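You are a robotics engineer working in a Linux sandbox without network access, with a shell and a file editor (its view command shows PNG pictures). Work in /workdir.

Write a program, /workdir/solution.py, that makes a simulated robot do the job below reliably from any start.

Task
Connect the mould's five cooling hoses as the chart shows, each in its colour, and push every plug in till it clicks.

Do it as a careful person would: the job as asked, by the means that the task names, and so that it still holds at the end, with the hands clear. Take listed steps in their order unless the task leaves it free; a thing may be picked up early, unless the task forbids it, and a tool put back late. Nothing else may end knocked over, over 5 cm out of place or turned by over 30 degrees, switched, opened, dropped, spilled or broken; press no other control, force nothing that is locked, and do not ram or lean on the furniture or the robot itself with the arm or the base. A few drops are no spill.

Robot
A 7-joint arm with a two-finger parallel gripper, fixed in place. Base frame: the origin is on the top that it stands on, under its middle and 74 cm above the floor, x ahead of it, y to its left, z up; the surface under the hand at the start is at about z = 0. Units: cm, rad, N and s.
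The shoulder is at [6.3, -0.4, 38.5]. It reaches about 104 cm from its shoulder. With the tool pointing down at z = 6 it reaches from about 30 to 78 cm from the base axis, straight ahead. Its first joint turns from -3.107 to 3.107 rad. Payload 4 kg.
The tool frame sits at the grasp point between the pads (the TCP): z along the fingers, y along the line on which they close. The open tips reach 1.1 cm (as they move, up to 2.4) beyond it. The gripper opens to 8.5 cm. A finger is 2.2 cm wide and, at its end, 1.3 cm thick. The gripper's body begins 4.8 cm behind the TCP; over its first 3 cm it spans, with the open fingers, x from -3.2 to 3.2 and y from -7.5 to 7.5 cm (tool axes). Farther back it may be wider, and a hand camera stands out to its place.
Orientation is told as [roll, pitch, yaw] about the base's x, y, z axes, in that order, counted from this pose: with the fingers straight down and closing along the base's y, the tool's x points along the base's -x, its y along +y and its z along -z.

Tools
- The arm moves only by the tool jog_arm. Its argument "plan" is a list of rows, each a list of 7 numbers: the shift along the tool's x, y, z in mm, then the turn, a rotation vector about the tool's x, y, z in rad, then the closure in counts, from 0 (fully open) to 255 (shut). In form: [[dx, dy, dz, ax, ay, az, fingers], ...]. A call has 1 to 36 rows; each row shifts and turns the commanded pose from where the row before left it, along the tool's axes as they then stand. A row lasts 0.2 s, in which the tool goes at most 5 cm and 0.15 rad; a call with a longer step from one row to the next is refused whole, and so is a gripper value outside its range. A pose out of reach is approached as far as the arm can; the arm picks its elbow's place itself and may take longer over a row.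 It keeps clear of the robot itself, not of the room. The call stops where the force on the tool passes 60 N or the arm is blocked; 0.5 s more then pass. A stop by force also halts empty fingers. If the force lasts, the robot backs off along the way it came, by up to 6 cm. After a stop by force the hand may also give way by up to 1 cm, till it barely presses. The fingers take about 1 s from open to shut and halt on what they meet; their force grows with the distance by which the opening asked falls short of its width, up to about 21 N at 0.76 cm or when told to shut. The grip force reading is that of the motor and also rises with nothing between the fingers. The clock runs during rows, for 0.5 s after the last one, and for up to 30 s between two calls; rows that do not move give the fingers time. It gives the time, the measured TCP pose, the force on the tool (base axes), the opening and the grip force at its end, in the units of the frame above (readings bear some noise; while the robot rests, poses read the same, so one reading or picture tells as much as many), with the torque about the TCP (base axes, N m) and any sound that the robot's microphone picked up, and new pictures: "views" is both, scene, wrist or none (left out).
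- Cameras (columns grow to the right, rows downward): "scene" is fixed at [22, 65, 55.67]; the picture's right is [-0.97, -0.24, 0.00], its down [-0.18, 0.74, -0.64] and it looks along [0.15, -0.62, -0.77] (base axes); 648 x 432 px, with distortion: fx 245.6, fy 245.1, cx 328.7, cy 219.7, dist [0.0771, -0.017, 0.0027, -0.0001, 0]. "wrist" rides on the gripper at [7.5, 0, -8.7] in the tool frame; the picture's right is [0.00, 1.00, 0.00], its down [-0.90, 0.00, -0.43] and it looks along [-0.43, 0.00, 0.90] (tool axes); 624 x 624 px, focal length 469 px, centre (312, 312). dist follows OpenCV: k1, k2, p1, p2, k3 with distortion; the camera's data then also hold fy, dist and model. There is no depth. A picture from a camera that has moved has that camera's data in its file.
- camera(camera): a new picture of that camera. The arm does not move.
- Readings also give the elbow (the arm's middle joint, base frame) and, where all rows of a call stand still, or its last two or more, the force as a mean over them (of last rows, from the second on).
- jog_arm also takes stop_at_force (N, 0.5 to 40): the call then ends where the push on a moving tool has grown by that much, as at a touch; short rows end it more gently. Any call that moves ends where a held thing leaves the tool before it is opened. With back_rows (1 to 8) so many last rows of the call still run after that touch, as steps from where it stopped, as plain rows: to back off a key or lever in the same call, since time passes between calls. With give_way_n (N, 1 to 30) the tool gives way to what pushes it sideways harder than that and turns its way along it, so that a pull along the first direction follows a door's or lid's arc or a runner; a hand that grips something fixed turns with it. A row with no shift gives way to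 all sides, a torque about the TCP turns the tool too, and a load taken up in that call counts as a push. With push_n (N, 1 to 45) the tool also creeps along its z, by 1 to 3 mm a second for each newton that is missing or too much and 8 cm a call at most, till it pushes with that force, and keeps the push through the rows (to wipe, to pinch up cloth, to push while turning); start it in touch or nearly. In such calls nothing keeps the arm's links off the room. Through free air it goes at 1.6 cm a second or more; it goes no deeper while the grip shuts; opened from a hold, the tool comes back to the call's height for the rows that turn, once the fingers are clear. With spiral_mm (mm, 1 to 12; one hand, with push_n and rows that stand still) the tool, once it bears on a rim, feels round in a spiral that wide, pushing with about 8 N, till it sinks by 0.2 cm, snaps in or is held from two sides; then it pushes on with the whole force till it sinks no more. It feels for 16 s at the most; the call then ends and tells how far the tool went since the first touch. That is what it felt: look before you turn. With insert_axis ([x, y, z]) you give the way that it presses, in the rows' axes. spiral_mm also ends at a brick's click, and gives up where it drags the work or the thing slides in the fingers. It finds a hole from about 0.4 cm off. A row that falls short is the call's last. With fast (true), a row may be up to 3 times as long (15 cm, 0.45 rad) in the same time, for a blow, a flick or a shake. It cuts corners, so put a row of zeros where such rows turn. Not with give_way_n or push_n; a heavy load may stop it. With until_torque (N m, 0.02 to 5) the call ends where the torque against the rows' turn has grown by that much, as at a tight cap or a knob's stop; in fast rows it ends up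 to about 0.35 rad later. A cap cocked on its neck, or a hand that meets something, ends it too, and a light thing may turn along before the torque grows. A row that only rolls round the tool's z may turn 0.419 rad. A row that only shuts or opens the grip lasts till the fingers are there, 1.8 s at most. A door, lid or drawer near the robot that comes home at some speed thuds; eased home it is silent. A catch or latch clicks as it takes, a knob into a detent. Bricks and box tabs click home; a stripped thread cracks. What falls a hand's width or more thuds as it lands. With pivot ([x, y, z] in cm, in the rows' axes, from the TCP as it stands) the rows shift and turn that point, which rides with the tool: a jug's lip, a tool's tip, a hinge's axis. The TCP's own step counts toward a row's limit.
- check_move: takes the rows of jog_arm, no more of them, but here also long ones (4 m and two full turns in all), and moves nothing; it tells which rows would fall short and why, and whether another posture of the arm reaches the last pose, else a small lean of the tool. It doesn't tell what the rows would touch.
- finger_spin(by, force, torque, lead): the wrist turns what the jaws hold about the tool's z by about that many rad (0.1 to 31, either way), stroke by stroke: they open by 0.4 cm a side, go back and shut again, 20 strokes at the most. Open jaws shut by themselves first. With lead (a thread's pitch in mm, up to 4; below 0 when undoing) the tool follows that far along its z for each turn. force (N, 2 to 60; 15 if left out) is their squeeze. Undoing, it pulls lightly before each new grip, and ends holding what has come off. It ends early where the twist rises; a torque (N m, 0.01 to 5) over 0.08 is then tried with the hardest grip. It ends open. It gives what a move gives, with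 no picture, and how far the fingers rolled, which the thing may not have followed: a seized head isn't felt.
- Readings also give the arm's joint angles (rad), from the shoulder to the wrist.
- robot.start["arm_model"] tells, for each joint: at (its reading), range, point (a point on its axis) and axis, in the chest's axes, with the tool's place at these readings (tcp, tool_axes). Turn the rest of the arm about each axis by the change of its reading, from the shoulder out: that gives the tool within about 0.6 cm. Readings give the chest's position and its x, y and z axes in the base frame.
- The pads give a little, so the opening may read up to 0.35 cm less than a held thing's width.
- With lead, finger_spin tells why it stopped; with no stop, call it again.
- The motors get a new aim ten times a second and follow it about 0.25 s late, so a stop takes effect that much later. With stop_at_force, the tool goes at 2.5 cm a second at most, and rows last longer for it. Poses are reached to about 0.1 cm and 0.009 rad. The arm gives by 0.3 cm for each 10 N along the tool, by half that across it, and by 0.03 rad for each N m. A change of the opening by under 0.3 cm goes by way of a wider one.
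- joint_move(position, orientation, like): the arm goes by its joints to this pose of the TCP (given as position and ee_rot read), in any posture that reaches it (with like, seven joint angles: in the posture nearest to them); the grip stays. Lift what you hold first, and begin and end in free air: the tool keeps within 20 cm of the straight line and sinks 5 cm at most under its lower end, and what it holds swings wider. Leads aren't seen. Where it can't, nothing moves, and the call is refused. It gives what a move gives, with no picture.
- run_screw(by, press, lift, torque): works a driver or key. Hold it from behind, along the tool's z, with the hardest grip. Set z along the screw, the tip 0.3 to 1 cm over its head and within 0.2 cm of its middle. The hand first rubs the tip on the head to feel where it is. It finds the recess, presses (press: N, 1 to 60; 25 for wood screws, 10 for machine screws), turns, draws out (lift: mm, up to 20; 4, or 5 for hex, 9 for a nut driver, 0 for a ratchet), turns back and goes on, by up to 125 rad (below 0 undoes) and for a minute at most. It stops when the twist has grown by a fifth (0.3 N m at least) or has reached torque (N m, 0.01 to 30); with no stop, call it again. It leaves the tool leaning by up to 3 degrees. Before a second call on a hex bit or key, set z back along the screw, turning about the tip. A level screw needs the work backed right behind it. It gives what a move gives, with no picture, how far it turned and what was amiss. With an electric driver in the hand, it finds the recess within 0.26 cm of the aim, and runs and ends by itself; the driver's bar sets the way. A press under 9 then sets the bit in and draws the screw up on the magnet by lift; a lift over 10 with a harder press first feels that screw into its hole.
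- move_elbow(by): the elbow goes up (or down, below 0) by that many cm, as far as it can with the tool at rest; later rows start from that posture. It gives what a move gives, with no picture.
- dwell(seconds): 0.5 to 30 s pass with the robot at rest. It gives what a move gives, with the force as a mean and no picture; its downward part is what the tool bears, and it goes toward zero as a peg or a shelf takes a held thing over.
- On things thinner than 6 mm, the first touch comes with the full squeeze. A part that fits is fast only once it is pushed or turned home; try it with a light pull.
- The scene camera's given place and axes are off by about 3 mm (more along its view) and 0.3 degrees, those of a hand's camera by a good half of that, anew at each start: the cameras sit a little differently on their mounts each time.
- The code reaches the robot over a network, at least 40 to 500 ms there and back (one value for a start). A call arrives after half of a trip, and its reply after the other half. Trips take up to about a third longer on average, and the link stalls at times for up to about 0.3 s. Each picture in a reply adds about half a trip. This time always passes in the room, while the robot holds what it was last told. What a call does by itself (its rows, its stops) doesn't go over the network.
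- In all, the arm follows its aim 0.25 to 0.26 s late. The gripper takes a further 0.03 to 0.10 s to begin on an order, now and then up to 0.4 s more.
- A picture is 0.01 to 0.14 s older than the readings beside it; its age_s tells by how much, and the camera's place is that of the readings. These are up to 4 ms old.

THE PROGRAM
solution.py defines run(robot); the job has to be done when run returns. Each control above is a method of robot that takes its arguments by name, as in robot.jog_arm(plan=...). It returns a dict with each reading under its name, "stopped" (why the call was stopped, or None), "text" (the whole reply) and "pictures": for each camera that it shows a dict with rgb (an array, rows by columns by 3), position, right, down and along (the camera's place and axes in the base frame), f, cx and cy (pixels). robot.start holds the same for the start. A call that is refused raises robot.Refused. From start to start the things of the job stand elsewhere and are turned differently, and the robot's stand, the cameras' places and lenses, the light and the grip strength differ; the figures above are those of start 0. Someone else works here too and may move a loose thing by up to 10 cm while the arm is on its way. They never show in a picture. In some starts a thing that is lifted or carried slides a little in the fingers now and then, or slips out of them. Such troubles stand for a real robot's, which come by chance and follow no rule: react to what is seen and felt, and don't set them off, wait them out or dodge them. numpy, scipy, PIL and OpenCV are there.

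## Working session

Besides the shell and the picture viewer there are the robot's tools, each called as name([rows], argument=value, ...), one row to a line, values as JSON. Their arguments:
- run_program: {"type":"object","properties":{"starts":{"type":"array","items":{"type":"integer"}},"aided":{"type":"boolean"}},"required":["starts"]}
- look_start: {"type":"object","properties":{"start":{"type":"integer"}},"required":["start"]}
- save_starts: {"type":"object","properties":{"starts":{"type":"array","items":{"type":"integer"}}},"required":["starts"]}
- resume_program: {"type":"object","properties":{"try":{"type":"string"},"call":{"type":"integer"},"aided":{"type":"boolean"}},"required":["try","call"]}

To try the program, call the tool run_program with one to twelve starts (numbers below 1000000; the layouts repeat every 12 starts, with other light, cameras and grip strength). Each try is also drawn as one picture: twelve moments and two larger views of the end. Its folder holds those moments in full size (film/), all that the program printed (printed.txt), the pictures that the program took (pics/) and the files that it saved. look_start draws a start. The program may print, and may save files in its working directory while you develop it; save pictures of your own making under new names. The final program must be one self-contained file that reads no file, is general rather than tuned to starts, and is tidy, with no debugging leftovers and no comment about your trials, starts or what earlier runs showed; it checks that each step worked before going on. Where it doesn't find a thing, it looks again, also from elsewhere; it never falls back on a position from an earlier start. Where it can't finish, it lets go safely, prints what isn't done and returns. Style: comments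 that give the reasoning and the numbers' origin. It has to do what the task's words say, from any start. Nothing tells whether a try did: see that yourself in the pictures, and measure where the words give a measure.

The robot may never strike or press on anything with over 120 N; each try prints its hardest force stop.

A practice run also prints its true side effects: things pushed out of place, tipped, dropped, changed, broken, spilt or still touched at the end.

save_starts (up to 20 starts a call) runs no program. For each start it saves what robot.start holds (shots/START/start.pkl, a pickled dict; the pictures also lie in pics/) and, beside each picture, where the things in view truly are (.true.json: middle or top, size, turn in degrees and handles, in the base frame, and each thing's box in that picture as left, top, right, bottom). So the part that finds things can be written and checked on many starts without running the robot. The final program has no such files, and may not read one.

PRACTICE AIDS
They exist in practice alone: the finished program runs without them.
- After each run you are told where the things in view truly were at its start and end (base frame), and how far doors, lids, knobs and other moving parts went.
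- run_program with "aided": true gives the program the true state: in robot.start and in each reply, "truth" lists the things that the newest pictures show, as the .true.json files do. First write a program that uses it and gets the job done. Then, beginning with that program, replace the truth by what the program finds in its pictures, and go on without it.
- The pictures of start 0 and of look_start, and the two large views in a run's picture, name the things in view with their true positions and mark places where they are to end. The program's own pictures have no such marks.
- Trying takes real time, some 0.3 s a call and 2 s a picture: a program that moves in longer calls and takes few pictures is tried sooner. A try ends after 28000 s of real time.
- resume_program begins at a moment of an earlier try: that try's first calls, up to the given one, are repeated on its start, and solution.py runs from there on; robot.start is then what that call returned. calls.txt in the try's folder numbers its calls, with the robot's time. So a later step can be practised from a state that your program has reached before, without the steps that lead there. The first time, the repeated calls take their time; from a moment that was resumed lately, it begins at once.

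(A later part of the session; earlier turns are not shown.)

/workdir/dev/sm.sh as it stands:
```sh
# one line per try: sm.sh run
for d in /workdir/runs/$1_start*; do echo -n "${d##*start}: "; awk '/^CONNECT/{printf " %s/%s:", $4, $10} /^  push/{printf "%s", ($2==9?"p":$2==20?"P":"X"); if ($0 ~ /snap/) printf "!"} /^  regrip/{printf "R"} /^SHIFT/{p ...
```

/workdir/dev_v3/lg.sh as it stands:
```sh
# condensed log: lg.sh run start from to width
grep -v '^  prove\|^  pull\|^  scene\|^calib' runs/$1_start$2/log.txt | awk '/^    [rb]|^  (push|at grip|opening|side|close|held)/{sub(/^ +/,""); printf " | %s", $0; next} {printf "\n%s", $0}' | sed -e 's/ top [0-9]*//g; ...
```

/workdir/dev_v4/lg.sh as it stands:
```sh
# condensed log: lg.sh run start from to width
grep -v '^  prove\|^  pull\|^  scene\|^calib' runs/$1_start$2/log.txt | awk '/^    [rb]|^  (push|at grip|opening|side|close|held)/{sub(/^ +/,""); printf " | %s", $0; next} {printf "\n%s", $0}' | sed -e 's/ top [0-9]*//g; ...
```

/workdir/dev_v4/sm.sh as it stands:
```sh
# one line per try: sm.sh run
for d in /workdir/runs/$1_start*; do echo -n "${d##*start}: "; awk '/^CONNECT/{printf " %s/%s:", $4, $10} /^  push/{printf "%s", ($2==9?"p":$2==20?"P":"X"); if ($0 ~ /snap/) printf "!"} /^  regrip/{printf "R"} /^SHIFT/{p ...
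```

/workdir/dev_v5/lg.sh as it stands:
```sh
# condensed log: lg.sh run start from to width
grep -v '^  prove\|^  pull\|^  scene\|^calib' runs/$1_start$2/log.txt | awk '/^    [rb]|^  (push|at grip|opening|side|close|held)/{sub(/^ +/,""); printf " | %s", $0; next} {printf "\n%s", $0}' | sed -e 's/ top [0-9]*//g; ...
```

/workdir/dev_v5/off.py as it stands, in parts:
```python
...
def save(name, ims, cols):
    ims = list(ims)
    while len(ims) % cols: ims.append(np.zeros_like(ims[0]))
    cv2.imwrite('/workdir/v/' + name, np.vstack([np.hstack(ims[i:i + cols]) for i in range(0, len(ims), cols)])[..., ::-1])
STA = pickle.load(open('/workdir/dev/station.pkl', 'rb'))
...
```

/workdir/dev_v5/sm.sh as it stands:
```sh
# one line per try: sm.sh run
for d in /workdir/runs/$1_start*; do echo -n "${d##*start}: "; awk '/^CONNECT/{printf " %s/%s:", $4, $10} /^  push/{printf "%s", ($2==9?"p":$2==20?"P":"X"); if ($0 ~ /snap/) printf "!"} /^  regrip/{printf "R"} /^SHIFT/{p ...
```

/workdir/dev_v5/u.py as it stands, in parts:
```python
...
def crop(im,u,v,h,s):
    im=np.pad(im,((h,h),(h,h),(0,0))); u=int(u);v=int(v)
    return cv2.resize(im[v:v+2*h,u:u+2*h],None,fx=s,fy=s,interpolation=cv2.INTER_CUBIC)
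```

run_program(starts=[2,14,26,38,5,17,29,41,11,23,35,47])

```text
start 2: the program ran to its end; ended at 1125 s after 564 calls; force stops 0; side effects: none; picture: runs/034_start2/film.png
truly, at the start (base frame, cm): blue hose middle [52.5, 45.8, 0.5]; hose plug middle [76.0, 46.8, 0.8], turned 178.0 degrees; hose plug middle [29.0, 45.2, 0.8], turned -167.0 degrees; red hose middle [56.5, 37.5, 0.5]; hose plug middle [83.6, 32.7, 0.8], turned 67.0 degrees; hose plug middle [29.3, 40.2, 0.8], turned 21.0 degrees; blue hose middle [45.4, 34.9, 0.7]; hose plug middle [68.5, 38.9, 0.8], turned -175.0 degrees; hose plug middle [22.3, 31.1, 0.8], turned -14.0 degrees; black hose middle [47.2, 29.4, 0.5]; hose plug middle [62.7, 29.3, 0.8], turned 0.0 degrees; hose plug middle [31.7, 29.4, 0.8], turned 1.0 degrees; red hose middle [55.9, 32.5, 0.7]; hose plug middle [83.3, 30.8, 0.8], turned 80.0 degrees; hose plug middle [28.7, 36.1, 0.8], turned 169.0 degrees
truly, at the end (base frame, cm): blue hose middle [45.9, 23.7, 22.4]; hose plug middle [54.5, 23.8, 11.6], turned -21.0 degrees; hose plug middle [37.8, 23.8, 9.1], turned 109.0 degrees; red hose middle [48.3, 21.0, 22.2]; hose plug middle [65.5, 18.3, 11.6], turned -79.0 degrees; hose plug middle [32.2, 23.9, 9.1], turned -31.0 degrees; blue hose middle [49.0, 17.4, 21.8]; hose plug middle [60.5, 18.1, 11.6], turned -16.0 degrees; hose plug middle [37.8, 18.2, 9.1], turned 120.0 degrees; black hose middle [63.3, 23.9, 20.1]; hose plug middle [60.5, 23.9, 11.6], turned -75.0 degrees; hose plug middle [65.5, 23.8, 11.6], turned 136.0 degrees; red hose middle [42.6, 18.4, 24.0]; hose plug middle [54.5, 18.2, 11.6], turned 90.0 degrees; hose plug middle [32.2, 18.2, 9.1], turned 61.0 degrees

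start 14: the program ran to its end; ended at 990 s after 473 calls; force stops 0; side effects: none; picture: runs/034_start14/film.png
truly, at the start (base frame, cm): blue hose middle [52.5, 45.8, 0.5]; hose plug middle [76.0, 46.8, 0.8], turned 178.0 degrees; hose plug middle [29.0, 45.2, 0.8], turned -167.0 degrees; red hose middle [56.5, 37.5, 0.5]; hose plug middle [83.6, 32.7, 0.8], turned 67.0 degrees; hose plug middle [29.3, 40.2, 0.8], turned 21.0 degrees; blue hose middle [45.4, 34.9, 0.7]; hose plug middle [68.5, 38.9, 0.8], turned -175.0 degrees; hose plug middle [22.3, 31.1, 0.8], turned -14.0 degrees; black hose middle [47.2, 29.4, 0.5]; hose plug middle [62.7, 29.3, 0.8], turned 0.0 degrees; hose plug middle [31.7, 29.4, 0.8], turned 1.0 degrees; red hose middle [55.9, 32.5, 0.7]; hose plug middle [83.3, 30.8, 0.8], turned 80.0 degrees; hose plug middle [28.7, 36.1, 0.8], turned 169.0 degrees
truly, at the end (base frame, cm): blue hose middle [48.8, 17.6, 21.8]; hose plug middle [60.5, 18.2, 11.6], turned -35.0 degrees; hose plug middle [37.8, 18.2, 9.1], turned 120.0 degrees; red hose middle [48.5, 21.9, 22.2]; hose plug middle [65.5, 18.3, 11.6], turned -76.0 degrees; hose plug middle [32.2, 23.8, 9.1], turned 10.0 degrees; blue hose middle [45.6, 22.7, 22.4]; hose plug middle [54.5, 23.8, 11.6], turned 149.0 degrees; hose plug middle [37.8, 23.8, 9.1], turned 164.0 degrees; black hose middle [63.2, 24.0, 20.1]; hose plug middle [60.5, 23.8, 11.6], turned -22.0 degrees; hose plug middle [65.5, 23.8, 11.6], turned 76.0 degrees; red hose middle [43.8, 19.4, 23.9]; hose plug middle [32.2, 18.2, 9.1], turned -36.0 degrees; hose plug middle [54.5, 18.2, 11.6], turned 120.0 degrees

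start 26: the program ran to its end; ended at 1260 s after 632 calls; force stops 0; side effects: none; picture: runs/034_start26/film.png
truly, at the start (base frame, cm): blue hose middle [52.5, 45.8, 0.5]; hose plug middle [76.0, 46.8, 0.8], turned 178.0 degrees; hose plug middle [29.0, 45.2, 0.8], turned -167.0 degrees; red hose middle [56.5, 37.5, 0.5]; hose plug middle [83.6, 32.7, 0.8], turned 67.0 degrees; hose plug middle [29.3, 40.2, 0.8], turned 21.0 degrees; blue hose middle [45.4, 34.9, 0.7]; hose plug middle [68.5, 38.9, 0.8], turned -175.0 degrees; hose plug middle [22.3, 31.1, 0.8], turned -14.0 degrees; black hose middle [47.2, 29.4, 0.5]; hose plug middle [62.7, 29.3, 0.8], turned 0.0 degrees; hose plug middle [31.7, 29.4, 0.8], turned 1.0 degrees; red hose middle [55.9, 32.5, 0.7]; hose plug middle [83.3, 30.8, 0.8], turned 80.0 degrees; hose plug middle [28.7, 36.1, 0.8], turned 169.0 degrees; hose chart middle [89.0, 4.8, 13.3], turned -162.0 degrees
truly, at the end (base frame, cm): blue hose middle [49.1, 17.3, 21.7]; hose plug middle [60.5, 18.2, 11.6], turned -2.0 degrees; hose plug middle [37.8, 18.2, 9.1], turned 121.0 degrees; red hose middle [48.3, 20.6, 22.2]; hose plug middle [65.5, 18.2, 11.6], turned -76.0 degrees; hose plug middle [32.2, 23.8, 9.1], turned -1.0 degrees; blue hose middle [45.6, 23.2, 22.4]; hose plug middle [54.5, 23.8, 11.6], turned -142.0 degrees; hose plug middle [37.8, 23.8, 9.1], turned -134.0 degrees; black hose middle [63.0, 24.3, 20.0]; hose plug middle [60.5, 23.9, 11.6], turned 59.0 degrees; hose plug middle [65.5, 23.8, 11.6], turned 15.0 degrees; red hose middle [43.4, 18.8, 24.0]; hose plug middle [32.2, 18.2, 9.1], turned -30.0 degrees; hose plug middle [54.5, 18.2, 11.6], turned 121.0 degrees
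Looking again: something is in the fingers' way.
Looking again: the plug isn't locked in socket 6.

start 38: the program ran to its end; ended at 895 s after 476 calls; force stops 0; side effects: none; picture: runs/034_start38/film.png
truly, at the start (base frame, cm): blue hose middle [52.5, 45.8, 0.5]; hose plug middle [76.0, 46.8, 0.8], turned 178.0 degrees; hose plug middle [29.0, 45.2, 0.8], turned -167.0 degrees; red hose middle [56.5, 37.5, 0.5]; hose plug middle [83.6, 32.7, 0.8], turned 67.0 degrees; hose plug middle [29.3, 40.2, 0.8], turned 21.0 degrees; blue hose middle [45.4, 34.9, 0.7]; hose plug middle [68.5, 38.9, 0.8], turned -175.0 degrees; hose plug middle [22.3, 31.1, 0.8], turned -14.0 degrees; black hose middle [47.2, 29.4, 0.5]; hose plug middle [62.7, 29.3, 0.8], turned 0.0 degrees; hose plug middle [31.7, 29.4, 0.8], turned 1.0 degrees; red hose middle [55.9, 32.5, 0.7]; hose plug middle [83.3, 30.8, 0.8], turned 80.0 degrees; hose plug middle [28.7, 36.1, 0.8], turned 169.0 degrees
truly, at the end (base frame, cm): blue hose middle [48.9, 17.2, 21.7]; hose plug middle [60.5, 18.3, 11.6], turned -32.0 degrees; hose plug middle [37.8, 18.2, 9.1], turned 121.0 degrees; red hose middle [48.4, 20.7, 22.2]; hose plug middle [65.5, 18.2, 11.6], turned -75.0 degrees; hose plug middle [32.2, 23.8, 9.1], turned 17.0 degrees; blue hose middle [45.5, 24.0, 22.4]; hose plug middle [54.5, 23.8, 11.6], turned 149.0 degrees; hose plug middle [37.8, 23.8, 9.1], turned 156.0 degrees; black hose middle [63.3, 24.0, 20.1]; hose plug middle [60.5, 23.9, 11.6], turned -70.0 degrees; hose plug middle [65.5, 23.8, 11.6], turned 136.0 degrees; red hose middle [43.6, 19.3, 24.0]; hose plug middle [32.2, 18.2, 9.1], turned -36.0 degrees; hose plug middle [54.5,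 18.2, 11.6], turned 119.0 degrees

start 5: the program ran to its end; ended at 1358 s after 683 calls; force stops 1, the hardest at 68 N; side effects: hs blue hose2 a on the floor; hs blue hose2 b on the floor; hs red hose4 is still touched; picture: runs/034_start5/film.png
truly, at the start (base frame, cm): blue hose middle [26.7, 48.5, 0.5]; hose plug middle [43.1, 65.3, 0.8], turned -139.0 degrees; hose plug middle [10.0, 32.0, 0.8], turned -124.0 degrees; red hose middle [35.0, 39.4, 1.0]; hose plug middle [49.5, 62.7, 0.8], turned 52.0 degrees; hose plug middle [18.7, 17.4, 0.8], turned 48.0 degrees; blue hose middle [40.5, 42.3, 0.7]; hose plug middle [59.3, 56.1, 0.8], turned 87.0 degrees; hose plug middle [19.3, 32.6, 0.8], turned 18.0 degrees; black hose middle [41.0, 39.2, 1.0]; hose plug middle [51.2, 51.0, 0.8], turned 142.0 degrees; hose plug middle [30.8, 27.6, 0.8], turned -44.0 degrees; red hose middle [37.4, 41.2, 0.5]; hose plug middle [56.3, 61.0, 0.8], turned 87.0 degrees; hose plug middle [16.1, 23.9, 0.8], turned 28.0 degrees; hose chart middle [77.6, 39.8, 13.3], turned -117.0 degrees
truly, at the end (base frame, cm): blue hose middle [42.8, 25.8, 21.8]; hose plug middle [51.1, 34.4, 11.6], turned -60.0 degrees; hose plug middle [35.1, 18.4, 9.1], turned 98.0 degrees; red hose middle [37.3, 28.9, 19.2]; hose plug middle [54.6, 38.0, 11.6], turned -99.0 degrees; blue hose middle [14.0, 65.1, -73.5]; hose plug middle [-6.9, 54.7, -73.2], turned 121.0 degrees; hose plug middle [36.3, 69.8, -73.2], turned -90.0 degrees; black hose middle [30.2, 38.5, 0.8]; hose plug middle [44.9, 43.7, 0.8], turned -163.0 degrees; hose plug middle [16.0, 32.4, 0.8], turned -153.0 degrees; red hose middle [32.9, 29.2, 21.0]; hose plug middle [31.0, 14.8, 9.3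], turned 128.0 degrees; hose plug middle [46.6, 30.3, 11.9], turned 171.0 degrees
Looking again: the fingers didn't close on what they were to take.
Looking again: something is in the fingers' way.
Looking again: something is in the fingers' way.
Giving up: the arm stopped: the force on the tool passed its limit at 68 N (the readings are from after the stop).
Not done: the blue hose from A to 6.
Not done: the black hose from 4 to 1.

start 17: the program ran to its end; ended at 1191 s after 565 calls; force stops 0; side effects: none; picture: runs/034_start17/film.png
truly, at the start (base frame, cm): blue hose middle [26.7, 48.5, 0.5]; hose plug middle [43.1, 65.3, 0.8], turned -139.0 degrees; hose plug middle [10.0, 32.0, 0.8], turned -124.0 degrees; red hose middle [35.0, 39.4, 1.0]; hose plug middle [49.5, 62.7, 0.8], turned 52.0 degrees; hose plug middle [18.7, 17.4, 0.8], turned 48.0 degrees; blue hose middle [40.5, 42.3, 0.7]; hose plug middle [59.3, 56.1, 0.8], turned 87.0 degrees; hose plug middle [19.3, 32.6, 0.8], turned 18.0 degrees; black hose middle [41.0, 39.2, 1.0]; hose plug middle [51.2, 51.0, 0.8], turned 142.0 degrees; hose plug middle [30.8, 27.6, 0.8], turned -44.0 degrees; red hose middle [37.4, 41.2, 0.5]; hose plug middle [56.3, 61.0, 0.8], turned 87.0 degrees; hose plug middle [16.1, 23.9, 0.8], turned 28.0 degrees; hose chart middle [77.6, 39.8, 13.3], turned -117.0 degrees
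truly, at the end (base frame, cm): blue hose middle [42.8, 25.7, 21.7]; hose plug middle [51.1, 34.4, 11.6], turned -60.0 degrees; hose plug middle [35.1, 18.4, 9.1], turned 59.0 degrees; red hose middle [37.8, 23.2, 23.9]; hose plug middle [46.9, 30.2, 11.6], turned -60.0 degrees; hose plug middle [31.1, 14.4, 9.1], turned -60.0 degrees; blue hose middle [36.4, 29.1, 22.2]; hose plug middle [31.1, 22.4, 9.1], turned -26.0 degrees; hose plug middle [43.0, 34.1, 11.6], turned 136.0 degrees; black hose middle [48.4, 40.4, 20.1]; hose plug middle [47.2, 38.4, 11.6], turned 176.0 degrees; hose plug middle [50.7, 41.9, 11.6], turned 0.0 degrees; red hose middle [40.5, 29.0, 22.2]; hose plug middle [54.6, 38.0, 11.6], turned -60.0 degrees; hose plug middle [27.2, 18.4, 9.1], turned -120.0 degrees

start 29: the program ran to its end; ended at 1104 s after 580 calls; force stops 0; side effects: none; picture: runs/034_start29/film.png
truly, at the start (base frame, cm): blue hose middle [26.7, 48.5, 0.5]; hose plug middle [43.1, 65.3, 0.8], turned -139.0 degrees; hose plug middle [10.0, 32.0, 0.8], turned -124.0 degrees; red hose middle [35.0, 39.4, 1.0]; hose plug middle [49.5, 62.7, 0.8], turned 52.0 degrees; hose plug middle [18.7, 17.4, 0.8], turned 48.0 degrees; blue hose middle [40.5, 42.3, 0.7]; hose plug middle [59.3, 56.1, 0.8], turned 87.0 degrees; hose plug middle [19.3, 32.6, 0.8], turned 18.0 degrees; black hose middle [41.0, 39.2, 1.0]; hose plug middle [51.2, 51.0, 0.8], turned 142.0 degrees; hose plug middle [30.8, 27.6, 0.8], turned -44.0 degrees; red hose middle [37.4, 41.2, 0.5]; hose plug middle [56.3, 61.0, 0.8], turned 87.0 degrees; hose plug middle [16.1, 23.9, 0.8], turned 28.0 degrees; hose chart middle [77.6, 39.8, 13.3], turned -117.0 degrees
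truly, at the end (base frame, cm): blue hose middle [43.1, 25.1, 21.7]; hose plug middle [51.1, 34.4, 11.6], turned -61.0 degrees; hose plug middle [35.0, 18.3, 9.1], turned 96.0 degrees; red hose middle [38.3, 22.8, 24.0]; hose plug middle [46.9, 30.2, 11.6], turned -60.0 degrees; hose plug middle [31.1, 14.4, 9.1], turned -105.0 degrees; blue hose middle [38.3, 31.6, 20.8]; hose plug middle [31.1, 22.4, 9.1], turned -52.0 degrees; hose plug middle [42.9, 34.1, 11.6], turned -72.0 degrees; black hose middle [48.9, 40.6, 20.1]; hose plug middle [47.1, 38.4, 11.6], turned -41.0 degrees; hose plug middle [50.7, 41.9, 11.6], turned -129.0 degrees; red hose middle [42.2, 30.7, 17.8]; hose plug middle [54.6, 38.0, 11.6], turned -64.0 degrees; hose plug middle [27.2, 18.4, 9.1], turned 27.0 degrees
Looking again: the fingers didn't close on what they were to take.

start 41: the program ran to its end; ended at 1061 s after 509 calls; force stops 0; side effects: none; picture: runs/034_start41/film.png
truly, at the start (base frame, cm): blue hose middle [26.7, 48.5, 0.5]; hose plug middle [43.1, 65.3, 0.8], turned -139.0 degrees; hose plug middle [10.0, 32.0, 0.8], turned -124.0 degrees; red hose middle [34.9, 39.4, 1.0]; hose plug middle [49.5, 62.7, 0.8], turned 52.0 degrees; hose plug middle [18.7, 17.4, 0.8], turned 48.0 degrees; blue hose middle [40.5, 42.3, 0.7]; hose plug middle [59.3, 56.1, 0.8], turned 87.0 degrees; hose plug middle [19.3, 32.6, 0.8], turned 18.0 degrees; black hose middle [41.0, 39.2, 1.0]; hose plug middle [51.1, 51.0, 0.8], turned 142.0 degrees; hose plug middle [30.8, 27.6, 0.8], turned -44.0 degrees; red hose middle [37.4, 41.2, 0.5]; hose plug middle [56.3, 61.0, 0.8], turned 87.0 degrees; hose plug middle [16.1, 23.9, 0.8], turned 28.0 degrees
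truly, at the end (base frame, cm): blue hose middle [42.8, 25.8, 21.8]; hose plug middle [51.1, 34.5, 11.6], turned -61.0 degrees; hose plug middle [35.0, 18.4, 9.1], turned 109.0 degrees; red hose middle [39.0, 21.9, 24.0]; hose plug middle [46.9, 30.2, 11.6], turned 74.0 degrees; hose plug middle [31.1, 14.4, 9.1], turned 142.0 degrees; blue hose middle [40.8, 32.2, 16.9]; hose plug middle [31.1, 22.4, 9.1], turned -108.0 degrees; hose plug middle [42.9, 34.1, 11.6], turned -158.0 degrees; black hose middle [48.5, 40.3, 20.1]; hose plug middle [47.1, 38.4, 11.6], turned -143.0 degrees; hose plug middle [50.7, 41.9, 11.6], turned -13.0 degrees; red hose middle [42.1, 30.4, 19.0]; hose plug middle [54.7, 38.0, 11.6], turned -60.0 degrees; hose plug middle [27.2, 18.4, 9.1], turned 20.0 degrees

start 11: the program ran to its end; ended at 1072 s after 572 calls; force stops 0; side effects: none; picture: runs/034_start11/film.png
truly, at the start (base frame, cm): blue hose middle [56.6, -10.0, 0.5]; hose plug middle [33.0, -10.0, 0.8], turned -4.0 degrees; hose plug middle [80.1, -10.4, 0.8], turned 10.0 degrees; red hose middle [52.4, 3.2, 0.5]; hose plug middle [24.9, 3.4, 0.8], turned -25.0 degrees; hose plug middle [79.8, 3.8, 0.8], turned -3.0 degrees; blue hose middle [46.1, 7.3, 5.9]; hose plug middle [60.5, -7.6, 0.9], turned 57.0 degrees; black hose middle [53.4, 6.4, 0.5]; hose plug middle [37.9, 7.1, 0.8], turned 179.0 degrees; hose plug middle [68.9, 5.5, 0.8], turned 176.0 degrees; red hose middle [45.3, -1.2, 0.5]; hose plug middle [18.6, -6.8, 0.8], turned 2.0 degrees; hose plug middle [72.6, 0.2, 0.8], turned 4.0 degrees
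truly, at the end (base frame, cm): blue hose middle [56.2, 17.3, 21.8]; hose plug middle [44.5, 16.8, 11.6], turned 166.0 degrees; hose plug middle [67.2, 16.8, 9.1], turned -75.0 degrees; red hose middle [59.9, 12.6, 22.6]; hose plug middle [50.5, 16.7, 11.6], turned 74.0 degrees; hose plug middle [72.8, 16.7, 9.1], turned 129.0 degrees; blue hose middle [59.8, 10.3, 22.3]; hose plug middle [50.5, 11.2, 11.6], turned -66.0 degrees; hose plug middle [67.2, 11.2, 9.1], turned -57.0 degrees; black hose middle [41.7, 11.3, 20.2]; hose plug middle [39.5, 11.2, 11.6], turned 122.0 degrees; hose plug middle [44.5, 11.2, 11.6], turned -74.0 degrees; red hose middle [56.8, 14.4, 22.2]; hose plug middle [39.5, 16.8, 11.6], turned -151.0 degrees; hose plug middle [72.8, 11.2, 9.1], turned -90.0 degrees

start 23: the program ran to its end; ended at 1364 s after 606 calls; force stops 0; side effects: none; picture: runs/034_start23/film.png
truly, at the start (base frame, cm): blue hose middle [56.6, -10.0, 0.5]; hose plug middle [33.0, -10.0, 0.8], turned -4.0 degrees; hose plug middle [80.1, -10.4, 0.8], turned 10.0 degrees; red hose middle [52.4, 3.2, 0.5]; hose plug middle [24.9, 3.4, 0.8], turned -25.0 degrees; hose plug middle [79.8, 3.8, 0.8], turned -3.0 degrees; blue hose middle [46.1, 7.3, 5.9]; hose plug middle [60.5, -7.6, 0.9], turned 57.0 degrees; black hose middle [53.4, 6.4, 0.5]; hose plug middle [37.9, 7.1, 0.8], turned 179.0 degrees; hose plug middle [68.9, 5.5, 0.8], turned 176.0 degrees; red hose middle [45.3, -1.2, 0.5]; hose plug middle [18.6, -6.8, 0.8], turned 2.0 degrees; hose plug middle [72.6, 0.2, 0.8], turned 4.0 degrees
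truly, at the end (base frame, cm): blue hose middle [56.2, 17.2, 21.7]; hose plug middle [44.5, 16.8, 11.6], turned 165.0 degrees; hose plug middle [67.2, 16.8, 9.1], turned -75.0 degrees; red hose middle [60.5, 11.5, 22.3]; hose plug middle [50.5, 16.7, 11.6], turned -149.0 degrees; hose plug middle [72.8, 16.7, 9.1], turned -90.0 degrees; blue hose middle [59.5, 8.7, 22.1]; hose plug middle [50.5, 11.1, 11.7], turned -131.0 degrees; hose plug middle [67.2, 11.2, 9.1], turned 64.0 degrees; black hose middle [41.6, 11.2, 20.2]; hose plug middle [39.5, 11.2, 11.6], turned 155.0 degrees; hose plug middle [44.5, 11.2, 11.6], turned -75.0 degrees; red hose middle [57.3, 14.6, 22.1]; hose plug middle [39.5, 16.8, 11.6], turned 90.0 degrees; hose plug middle [72.8, 11.1, 9.1], turned 153.0 degrees

start 35: the program ran to its end; ended at 1184 s after 570 calls; force stops 0; side effects: none; picture: runs/034_start35/film.png
truly, at the start (base frame, cm): blue hose middle [56.6, -10.0, 0.5]; hose plug middle [33.0, -10.0, 0.8], turned -4.0 degrees; hose plug middle [80.1, -10.4, 0.8], turned 10.0 degrees; red hose middle [52.4, 3.2, 0.5]; hose plug middle [24.9, 3.4, 0.8], turned -25.0 degrees; hose plug middle [79.8, 3.8, 0.8], turned -3.0 degrees; blue hose middle [46.1, 7.3, 5.9]; hose plug middle [60.5, -7.6, 0.9], turned 57.0 degrees; black hose middle [53.4, 6.4, 0.5]; hose plug middle [37.9, 7.1, 0.8], turned 179.0 degrees; hose plug middle [68.9, 5.5, 0.8], turned 176.0 degrees; red hose middle [45.3, -1.2, 0.5]; hose plug middle [18.6, -6.8, 0.8], turned 2.0 degrees; hose plug middle [72.6, 0.2, 0.8], turned 4.0 degrees; hose chart middle [37.5, 36.7, 13.3], turned 5.0 degrees
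truly, at the end (base frame, cm): blue hose middle [56.2, 17.4, 21.8]; hose plug middle [44.5, 16.8, 11.6], turned 139.0 degrees; hose plug middle [67.2, 16.8, 9.1], turned -76.0 degrees; red hose middle [60.1, 12.8, 22.7]; hose plug middle [50.5, 16.8, 11.6], turned 75.0 degrees; hose plug middle [72.8, 16.7, 9.1], turned 118.0 degrees; blue hose middle [59.9, 9.9, 22.2]; hose plug middle [50.5, 11.1, 11.6], turned -110.0 degrees; hose plug middle [67.2, 11.2, 9.1], turned -154.0 degrees; black hose middle [41.6, 11.5, 20.2]; hose plug middle [39.5, 11.2, 11.6], turned 81.0 degrees; hose plug middle [44.5, 11.2, 11.6], turned -14.0 degrees; red hose middle [56.9, 13.6, 22.2]; hose plug middle [39.5, 16.8, 11.6], turned 89.0 degrees; hose plug middle [72.8, 11.1, 9.1], turned 91.0 degrees
Looking again: the fingers didn't close on what they were to take.

start 47: the program ran to its end; ended at 1217 s after 604 calls; force stops 0; side effects: none; picture: runs/034_start47/film.png
truly, at the start (base frame, cm): blue hose middle [56.6, -10.0, 0.5]; hose plug middle [33.0, -10.0, 0.8], turned -4.0 degrees; hose plug middle [80.1, -10.4, 0.8], turned 10.0 degrees; red hose middle [52.4, 3.2, 0.5]; hose plug middle [24.9, 3.4, 0.8], turned -25.0 degrees; hose plug middle [79.8, 3.8, 0.8], turned -3.0 degrees; blue hose middle [46.1, 7.3, 5.9]; hose plug middle [41.9, 25.7, 2.4], turned -147.0 degrees; hose plug middle [60.5, -7.6, 0.9], turned 57.0 degrees; black hose middle [53.4, 6.4, 0.5]; hose plug middle [37.9, 7.1, 0.8], turned 179.0 degrees; hose plug middle [68.9, 5.5, 0.8], turned 176.0 degrees; red hose middle [45.3, -1.2, 0.5]; hose plug middle [18.6, -6.8, 0.8], turned 2.0 degrees; hose plug middle [72.6, 0.2, 0.8], turned 4.0 degrees; hose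 chart middle [37.5, 36.7, 13.3], turned 5.0 degrees
truly, at the end (base frame, cm): blue hose middle [56.2, 17.4, 21.8]; hose plug middle [44.5, 16.8, 11.6], turned 140.0 degrees; hose plug middle [67.2, 16.8, 9.1], turned -75.0 degrees; red hose middle [60.6, 11.8, 22.3]; hose plug middle [50.5, 16.8, 11.6], turned -150.0 degrees; hose plug middle [72.8, 16.8, 9.1], turned -89.0 degrees; blue hose middle [59.6, 8.9, 22.1]; hose plug middle [50.5, 11.2, 11.6], turned -139.0 degrees; hose plug middle [67.2, 11.1, 9.1], turned 94.0 degrees; black hose middle [42.3, 11.0, 20.1]; hose plug middle [39.5, 11.1, 11.6], turned 7.0 degrees; hose plug middle [44.5, 11.2, 11.6], turned -104.0 degrees; red hose middle [57.3, 14.7, 22.0]; hose plug middle [39.5, 16.8, 11.6], turned 88.0 degrees; hose plug middle [72.8, 11.2, 9.1], turned 90.0 degrees
```

```bash
cd /workdir; sed -i 's/(\$2==9?"p":\$2==20?"P":"X")/($2==9?"p":$2==20?"P":$2==10?"":"X")/; s/ \/^HEARD\// \/^HELD\/{printf "<HB>"} \/^  shift.*haul\/{h=1} \/^SHIFT\/{if(h)printf "(H)"; h=0} \/^HEARD\//' dev/sm.sh; sed -i 's/(push|at grip|opening|side|close|held)/(push|at grip|opening|side|close|held|leave)/' dev/lg.sh; sh dev/sm.sh 034; sh dev/lg.sh 034 5 8 60 260
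```

```text
11:  shift-blue(H) B/45:pP! 3/45:pP! 5/25:pP! D/35:pP! shift-red C/45:pP! 2/35:pppppP! 6/12:pP! A/35:pP! shift-black 4/45:ppP! 1/45:pP!
14:  B/45:pP! 3/25:pP! 5/45:pP! D/35:pP! 2/35:pP! C/25:pP! 6/55:pP! A/35:pP! shift-black 1/45:pP! 4/45:pP!
17:  3/45:ppP! B/45:pP! 5/45:pP! shift-red D/35:pPX! 2/45:pP! shift-red C/35:pP! 6/35:ppP! A/45:pP! shift-black 1/45:pP! 4/45:pP!
2:  B/35:pP! 3/35:pP! shift-red(H) D/45:pP! shift-red shift-red 5/45:pP! 2/35:pP! C/35:pP! A/45:pP! 6/45:pP! shift-black 1/45:pP! 4/45:pP!
23:  shift-blue(H) shift-blue(H) B/45:pP! 3/45:pP! D/12:pP! shift-red 5/45:pP! 2/45:pP! C/35:pP! 6/25:pppP! A/45:pP! shift-black 4/45:pP! 1/45:pP!
26:  B/45:pP! shift-blue 3/35:pP! 5/45:pP! shift-red D/35:(T) D/45:pP! 2/35:pP! C/35:pP! shift-blue(H) A/45:pP! 6/35:pP!(T) 6/55:<pop>pP! shift-black 1/45:pP! 4/45:pP!
29:  3/45:pP! B/45:pP! 5/45:pP! shift-red(T) shift-red D/35:pP! 2/45:ppP! C/45:pP! 6/45:pP! A/12:<thud>pP! 1/12:pP! 4/45:pP!
35:  shift-blue(H) B/45:pP! 3/45:pP! 5/25:pP! D/35:pP! 2/45:pP! shift-red C/45:pP! A/45:pP! 6/25:pP! shift-black(T) shift-black 4/45:pP! 1/45:pP!
38:  B/45:pP! 3/25:pP! 5/45:pP! D/35:pP! 2/35:pP! C/25:pP! 6/55:pP! A/45:pP! shift-black 1/45:pP! 4/45:pP!
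41:  3/45:pP! B/45:pP! shift-red D/35:pP! 5/45:pP! 2/45:pP! C/45:pP! 6/45:pP! A/45:pP! shift-black 1/35:pP! 4/45:pP!
47:  shift-blue(H) shift-blue(H) B/45:pP! 3/45:pP! D/12:pP! shift-red 5/45:pP! 2/45:pP! shift-red C/35:pP! 6/25:pP! A/25:pP! shift-black 4/25:pP! 1/45:pP!
5:  3/45:pP! B/25:pP! 5/45:pP! D/35:pP! shift-red(H) shift-red(H) shift-red(H) 2/25:pP! shift-red(T) shift-red shift-red C/12:pP! shift-blue(H)<thud,> shift-blue(H)(T) shift-blue(H)(T) shift-black<S>
survey 4 4 views t 319 | red 0.21 5 [24 15 1] 0.92 | red 0.13 [20 18 1] 0.90 [-33 8 1] 0.92 | blue 0.23 3 B | blue 0.21 [-23 18 1] 0.87 [22 7 1] 0.91 | black 0.36 [12 9 1] 0.77 [-18 7 1] 0.57
CONNECT red 1 D price 1.8 risk 0.4 lean 35 | close score 0.92 moved [-0.02 0.06 0.04] [0. -0. -0.] | at grip [0.12 -0.06 -0.04] None | opening 1.48 | side 75 fall -0 | held score 0.94 moved [0.1 -0.08 0.05] [0. -0. -0.] | push 9 [0.08 -0. -0.91] False | push 2
survey 5 4 views t 396 | red 0.26 D 5 | red 0.23 [-29 23 1] 0.90 [-29 8 1] 0.79 | blue 0.28 3 B | blue 0.24 [7 9 1] 0.84 [-34 16 1] 0.83 | black 0.38 [10 12 1] 0.79 [-21 7 1] 0.35
 shift red price 0.7 1.5 turn 55 rise 5 [-25.29 17.56 4.9 ] -> [-23.95 20.6 3.65] haul 5 [24.75 -0. 30.65] short 4
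SHIFT red | at grip [0.01 0.02 0.05] None | opening 0.63
survey 6 4 views t 495 | red 0.23 5 D | red 0.24 [-12 9 1] 0.81 [-30 19 1] 0.92 | blue 0.29 3 B | blue 0.25 [-29 21 1] 0.84 [6 9 2] 0.74
survey 7 7 views t 516 | red 0.26 D 5 | red 0.24 [-12 9 1] 0.65 [-30 19 1] 0.91 | blue 0.22 3 B | blue 0.28 [-29 21 1] 0.77 [6 9 2] 0.75 | black 0.45 [-20 7 1] 0.58 [11 8 1] 0.64
 shift red price 0.7 2.3 turn 50 rise 5 [-19.58 18.81 7.51] -> [-18.85 17.6 3.65] haul 28 [22.5 -0. 31.5] short 0
SHIFT red | at grip [0. 0.05 -0.01] None | opening 0.61
survey 8 4 views t 609 | red 0.25 D 5 | red 0.27 [-5 12 1] 0.78 [-25 10 1] 0.67 | blue 0.26 B 3 | blue 0.40 [-20 14 2] 0.49 [6 9 3] 0.53 | black 0.41 [11 8 1] 0.62 [-20 7 1] 0.50
 shift red price 0.2 1.8 turn 32 rise 5 [-17.95 17.26 3.75] -> [-20.35 20.6 3.65] haul 29 [23.25 0. 20.55] short 12
 shift red price 0.7 2.5 turn 45 rise 5 [-15.32 17.05 5.51] -> [-17.35 14.6 3.65] haul 27 [21.75 -0. 30.45] short 0
SHIFT red | at grip [0.05 -0. -0.04] None | opening 0.64
survey 9 4 views t 694 | red 0.27 5 D | red 0.43 [-3 15 1] 0.71 [-16 10 2] 0.39 | blue 0.27 3 B | blue 0.28 [-15 12 2] 0.84 [4 10 3] 0.48 | black 0.37 [-20 6 1] 0.70 [11 8 1] 0.65
survey 10 6 views t 708 | red 0.29 5 D | red 0.34 [-16 9 1] 0.55 [-3 15 1] 0.77 | blue 0.27 3 B | blue 0.28 [4 10 3] 0.57 [-15 12 2] 0.87 | black 0.39 [-20 6 1] 0.60 [11 8 1] 0.62
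CONNECT red 1 2 price 12.6 risk 4.8 lean 25 | close score 0.92 moved [-0.02 0.06 0.13] [0. 0.03 -0.01] | at grip [0.05 0.01 -0.03] None | opening 1.47 | side 90 fall 148 | held score 0.93 moved [0.08 -0.03 0.01] [0.03 0.02 -0.07] | push 9 [-0.11 0.06 -0.58] Fa
survey 11 4 views t 806 | red 0.20 5 D | red 0.37 2 [-27 -8 3] 0.34 | blue 0.28 3 B | blue 0.27 [2 2 10] 0.75 [-13 13 1] 0.83 | black 0.47 [11 8 1] 0.63 [-12 -2 4] 0.00
survey 12 6 views t 833 | red 0.22 5 D | red 0.32 2 [-16 8 1] 0.58 | blue 0.25 B 3 | blue 0.29 [-13 13 1] 0.83 [2 2 10] 0.66 | black 0.46 [11 8 1] 0.63 [-20 6 1] 0.30
 shift red price 0.5 2.2 turn 40 rise 11 [-24.37 6.4 8.85] -> [-11.69 23.3 8.85]
SHIFT red | at grip [-0.03 -0.02 -0.05] None | opening 0.37
TROUBLE the fingers didn't close on what they were to take
survey 13 4 views t 884 | red 0.20 5 D | red 0.32 2 [-15 9 1] 0.59 | blue 0.33 3 B | blue 0.29 [2 2 10] 0.62 [-12 14 1] 0.80 | black 0.37 [-20 6 1] 0.42 [11 8 1] 0.65
 shift red price 0.4 2.9 turn 32 rise 12 [-22.28 5.39 9.8 ] -> [-13.74 18.85 9.8 ]
SHIFT red | at grip [-0.01 0.01 -0.03] None | opening 0.62
survey 14 4 views t 944 | red 0.21 5 D | red 0.24 2 [-9 13 1] 0.77 | blue 0.29 3 B | blue 0.33 [-8 11 1] 0.80 [-36 -26 1] 0.33 | black 0.34 [11 8 1] 0.62 [-20 7 1] 0.57
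 shift red price 0.4 1.8 turn 32 rise 9 [-19.05 10.9 3.59] -> [-8.06 21.83 3.59]
SHIFT red | at grip [0.04 -0.03 -0.03] None | opening 0.68
survey 15 4 views t 996 | red 0.21 5 D | red 0.24 2 [2 18 1] 0.71 | blue 0.27 B 3 | blue 0.31 [3 2 9] 0.52 [-8 11 1] 0.78 | black 0.38 [-20 7 1] 0.69 [11 8 1] 0.53
CONNECT red 1 C price 2.8 risk 1.5 lean 12 | close score 0.92 moved [0.04 0.06 0.04] [-0. -0.01 0. ] | at grip [-0.08 -0.04 -0.04] None | opening 1.49 | side 75 fall -10 | held score 0.90 moved [0.06 -0.05 -0.05] [0.01 0.01 -0.04] | push 9 [0.01 0.08 -0.84] Fa
survey 16 4 views t 1075 | red 0.22 5 D | red 0.23 2 C | blue 0.29 3 B | blue 0.32 [3 2 9] 0.59 [-8 11 1] 0.81 | black 0.32 [11 8 1] 0.58 [-20 6 1] 0.71
 shift blue price 0.5 15.9 turn 60 rise 5 [-17.29 -6.1 5.04] -> [-12.45 22.23 3.69] haul 17 [14.25 -0. 17.45] short 4
SHIFT blue | at grip [0.06 -0.01 -0.02] None | opening 0.44
HEARD thud, thud at 1163.8
survey 17 4 views t 1194 | red 0.23 D 5 | red 0.27 2 C | blue 0.25 B 3 | blue 0.49 [-24 4 12] 0.47 [-42 -33 2] 0.34 | black 0.32 [-20 7 1] 0.65 [11 7 1] 0.63
 shift blue price 1.8 1.8 turn 48 rise 5 [-36.42 -26.7 2.72] -> [-25.95 20. 3.01] haul 26 [21. 0. 28.1] short 8
 shift blue price 1.8 2.0 turn 48 rise 5 [-36.74 -27.06 2.57] -> [-19.45 20. 2.95] haul 26 [21. 0. 30.02] short 0
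SHIFT blue | at grip [0.05 -0.11 -1.53] STOP7 
TROUBLE something is in the fingers' way
survey 18 4 views t 1245 | red 0.22 5 D | red 0.26 2 C | blue 0.28 3 B | black 0.30 [-20 7 1] 0.68 [11 7 1] 0.59
survey 19 7 views t 1265 | red 0.21 5 D | red 0.25 2 C | blue 0.24 3 B | blue 0.48 [-22 4 1] 0.52 [-43 -36 1] 0.44 | black 0.27 [-20 7 1] 0.69 [11 7 1] 0.64
 shift blue price 1.9 1.8 turn 49 rise 5 [-38.83 -28.42 2.73] -> [-25.95 20. 3.01] haul 26 [21. -0. 28.34] short 8
 shift blue price 1.9 1.9 turn 49 rise 5 [-39.49 -29.18 2.51] -> [-19.95 20. 2.95] haul 26 [21. -0. 32.21] short 0
SHIFT blue | at grip [0. 0.08 -1.54] STOP7 
TROUBLE something is in the fingers' way
survey 20 7 views t 1327 | red 0.22 5 D | red 0.26 C 2 | blue 0.24 3 B | black 0.29 [11 7 1] 0.62 [-20 7 1] 0.67
 shift black price 0.5 5.6 turn 7 rise 5 [-12.73 7.24 2.72] -> [-18.97 18.31 3. ]
SHIFT black | at grip [-0.02 -0.01 0.01] None | opening 0.68
STOPPED the force on the tool passed its limit at 68 N (the readings are from after the stop); the commanded pose is now the measured one at 1356.8
GIVING UP the arm stopped: the force on the tool passed its limit at 68 N (the readings are from after the stop)
END ['2', '3', '5', 'B', 'C', 'D']
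```

```bash
cd /workdir; grep -n 'scene\|^survey\|^SHIFT\|^CONNECT' runs/034_start5/log.txt | awk -F: '{print $2}' | awk '/scene/{printf " s%s", $2; next} {printf "\n%s %s %s", $1, $2, ($1=="CONNECT"?$4:"")}' | tr '\n' ';'; cat dev/mont.py; ls runs/034_start5 | head -80 | tr '\n' ' '
```

```text
;survey 1 ;CONNECT blue 3 s1 s2;survey 2 ;CONNECT blue B s3 s4;survey 3 ;CONNECT red 5 s5 s6;survey 4 ;CONNECT red D s7 s8;survey 5 ;SHIFT red  s9 s10;survey 6 ;survey 7 ;SHIFT red  s11 s12;survey 8 ;SHIFT red  s13 s14;survey 9 ;survey 10 ;CONNECT red 2 s15 s16;survey 11 ;survey 12 ;SHIFT red  s17;survey 13 ;SHIFT red ;survey 14 ;SHIFT red ;survey 15 ;CONNECT red C s18 s19;survey 16 ;SHIFT blue  s20 s21;survey 17 ;SHIFT blue  s22;survey 18 ;survey 19 ;SHIFT blue  s23;survey 20 ;SHIFT black import sys,cv2,numpy as np
out=sys.argv[1]; cols=int(sys.argv[2]); size=int(sys.argv[3]); ims=[]
for f in sys.argv[4:]:
    im=cv2.imread(f); h,w=im.shape[:2]; im=cv2.resize(im,(size,int(size*h/w)),interpolation=cv2.INTER_AREA)
    cv2.putText(im,f.split('/')[-1][:14],(4,16),0,0.5,(0,255,255),1); ims.append(im)
H=max(i.shape[0] for i in ims); ims=[np.pad(i,((0,H-i.shape[0]),(0,0),(0,0))) for i in ims]
while len(ims)%cols: ims.append(np.zeros_like(ims[0]))
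cv2.imwrite(out,np.vstack([np.hstack(ims[i:i+cols]) for i in range(0,len(ims),cols)]))
calls.txt close01.pkl close03.pkl close05.pkl close07.pkl close09.pkl close11.pkl film film.png held02.pkl held04.pkl held06.pkl held08.pkl held10.pkl held12.pkl log.txt pics printed.txt scene01.jpg scene02.jpg scene03.jpg scene04.jpg scene05.jpg scene06.jpg scene07.jpg scene08.jpg scene09.jpg scene10.jpg scene11.jpg scene12.jpg scene13.jpg scene14.jpg scene15.jpg scene16.jpg scene17.jpg scene18.jpg scene19.jpg scene20.jpg scene21.jpg scene22.jpg scene23.jpg solution.py survey01.jpg survey01.pkl survey02.jpg survey02.pkl survey03.jpg survey03.pkl survey04.jpg survey04.pkl survey05.jpg survey05.pkl survey06.jpg survey06.pkl survey07.jpg survey07.pkl survey08.jpg survey08.pkl survey09.jpg survey09.pkl survey10.jpg survey10.pkl survey11.jpg survey11.pkl survey12.jpg survey12.pkl survey13.jpg survey13.pkl survey14.jpg survey14.pkl survey15.jpg survey15.pkl survey16.jpg survey16.pkl survey17.jpg survey17.pkl survey18.jpg survey18.pkl survey19.jpg survey19.pkl 
```

```bash
cd /workdir; cat > dev/crop.py <<'E'
import sys,cv2,numpy as np
# crop.py out run start x0 y0 x1 y1 cols scale n n n
out,run,st=sys.argv[1:4]; x0,y0,x1,y1,cols=map(int,sys.argv[4:9]); k=float(sys.argv[9]); ims=[]
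for n in sys.argv[10:]:
    im=cv2.imread('/workdir/runs/%03d_start%s/scene%02d.jpg'%(int(run),st,int(n)))[y0:y1,x0:x1]; im=cv2.resize(im,None,fx=k,fy=k,interpolation=cv2.INTER_CUBIC)
    cv2.putText(im,n,(4,18),0,0.7,(0,255,255),2); ims.append(im)
while len(ims)%cols: ims.append(np.zeros_like(ims[0]))
cv2.imwrite('/workdir/v/'+out,np.vstack([np.hstack(ims[i:i+cols]) for i in range(0,len(ims),cols)]))
E
python3 dev/crop.py a.png 34 5 130 40 450 330 4 1.4 6 8 9 10 11 12 13 14 16 19 20 21
```

```text
(no output)
```

View /workdir/v/a.png

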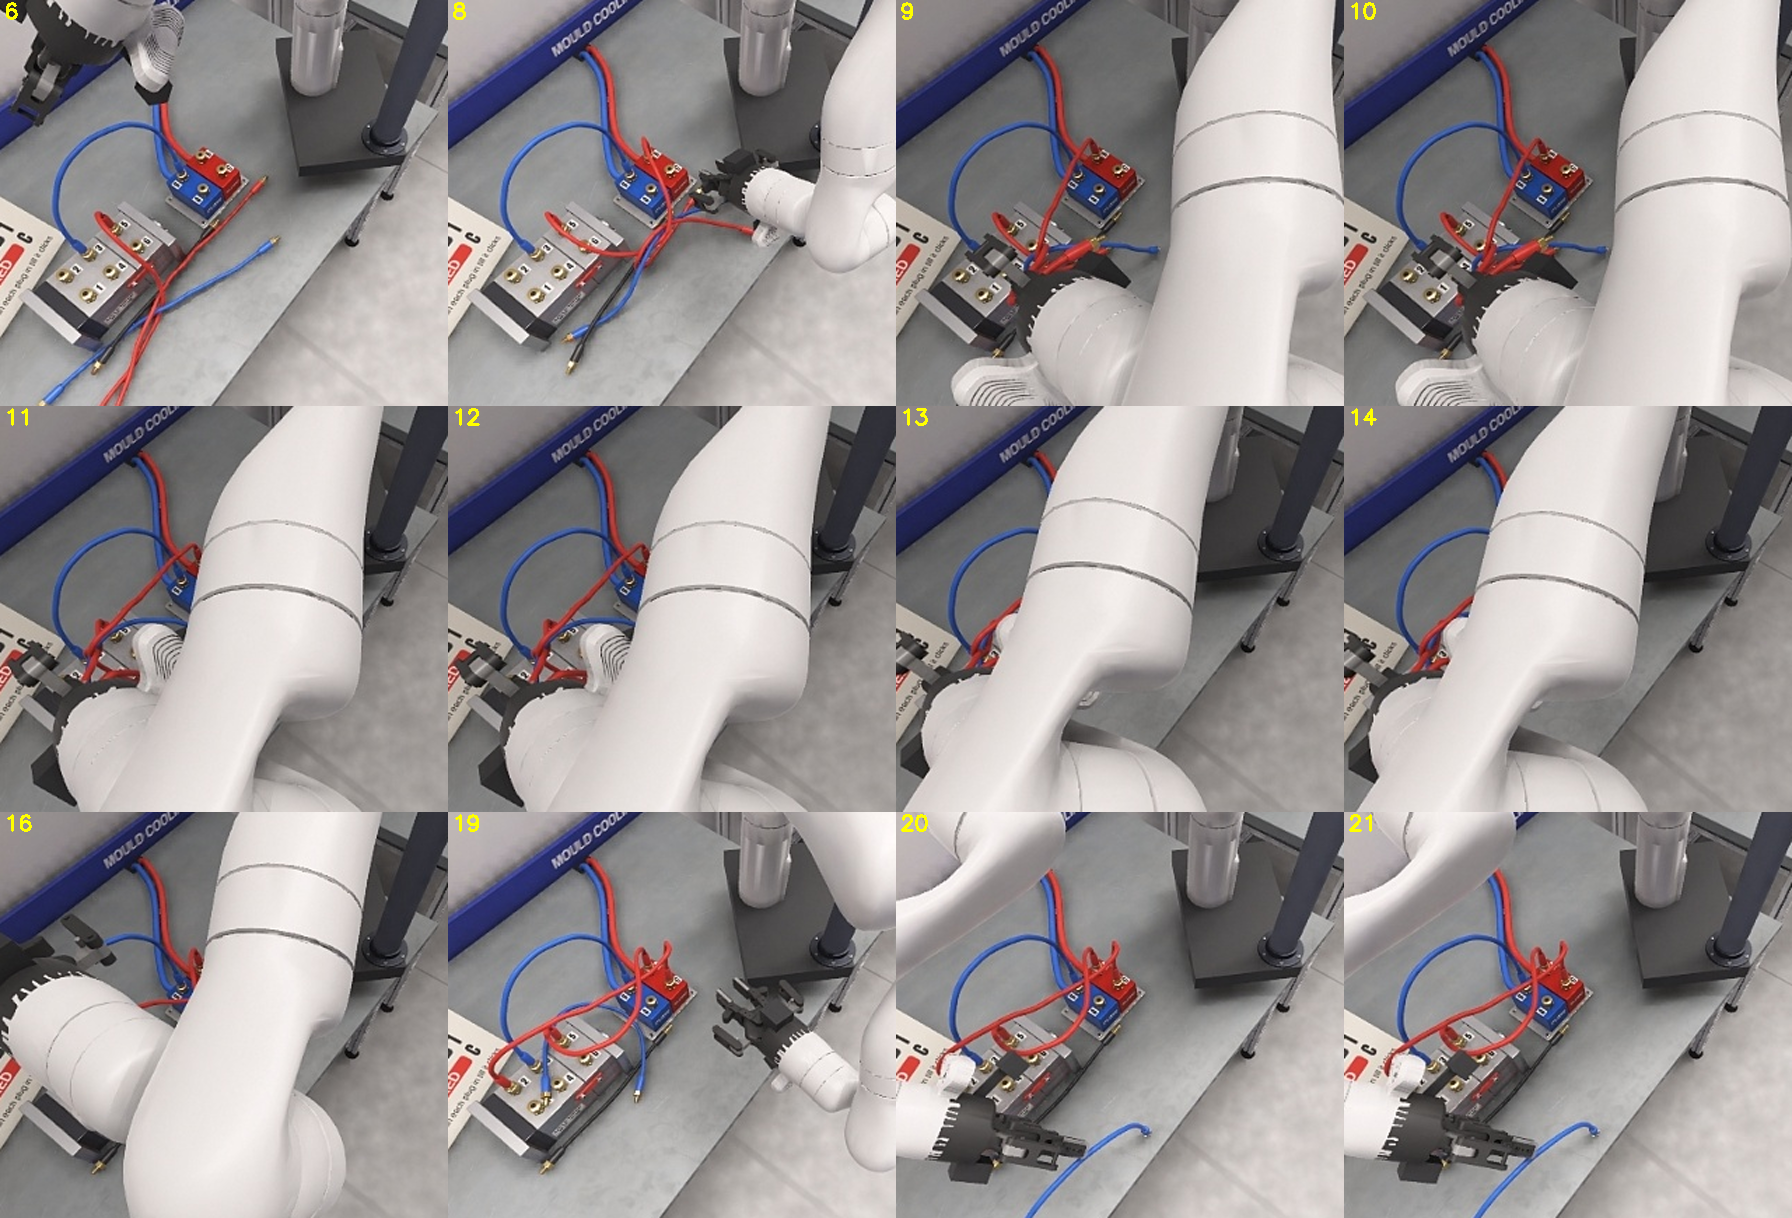

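```bash
cd /workdir; cat > dev/sv.py <<'E'
import sys,cv2,numpy as np
# sv.py out run start cols  survey:tile ...
out,run,st,cols=sys.argv[1:5]; cols=int(cols); ims=[]
for a in sys.argv[5:]:
    n,t=map(int,a.split(':')); im=cv2.imread('/workdir/runs/%03d_start%s/survey%02d.jpg'%(int(run),st,n)); im=im[480*(t//4):480*(t//4)+480,480*(t%4):480*(t%4)+480].copy()
    cv2.putText(im,a,(4,18),0,0.7,(0,255,255),2); ims.append(im)
while len(ims)%cols: ims.append(np.zeros_like(ims[0]))
cv2.imwrite('/workdir/v/'+out,np.vstack([np.hstack(ims[i:i+cols]) for i in range(0,len(ims),cols)]))
E
python3 dev/sv.py a.png 34 5 4 4:0 4:3 5:0 5:3 6:0 6:3 8:0 8:3
```

```text
(no output)
```

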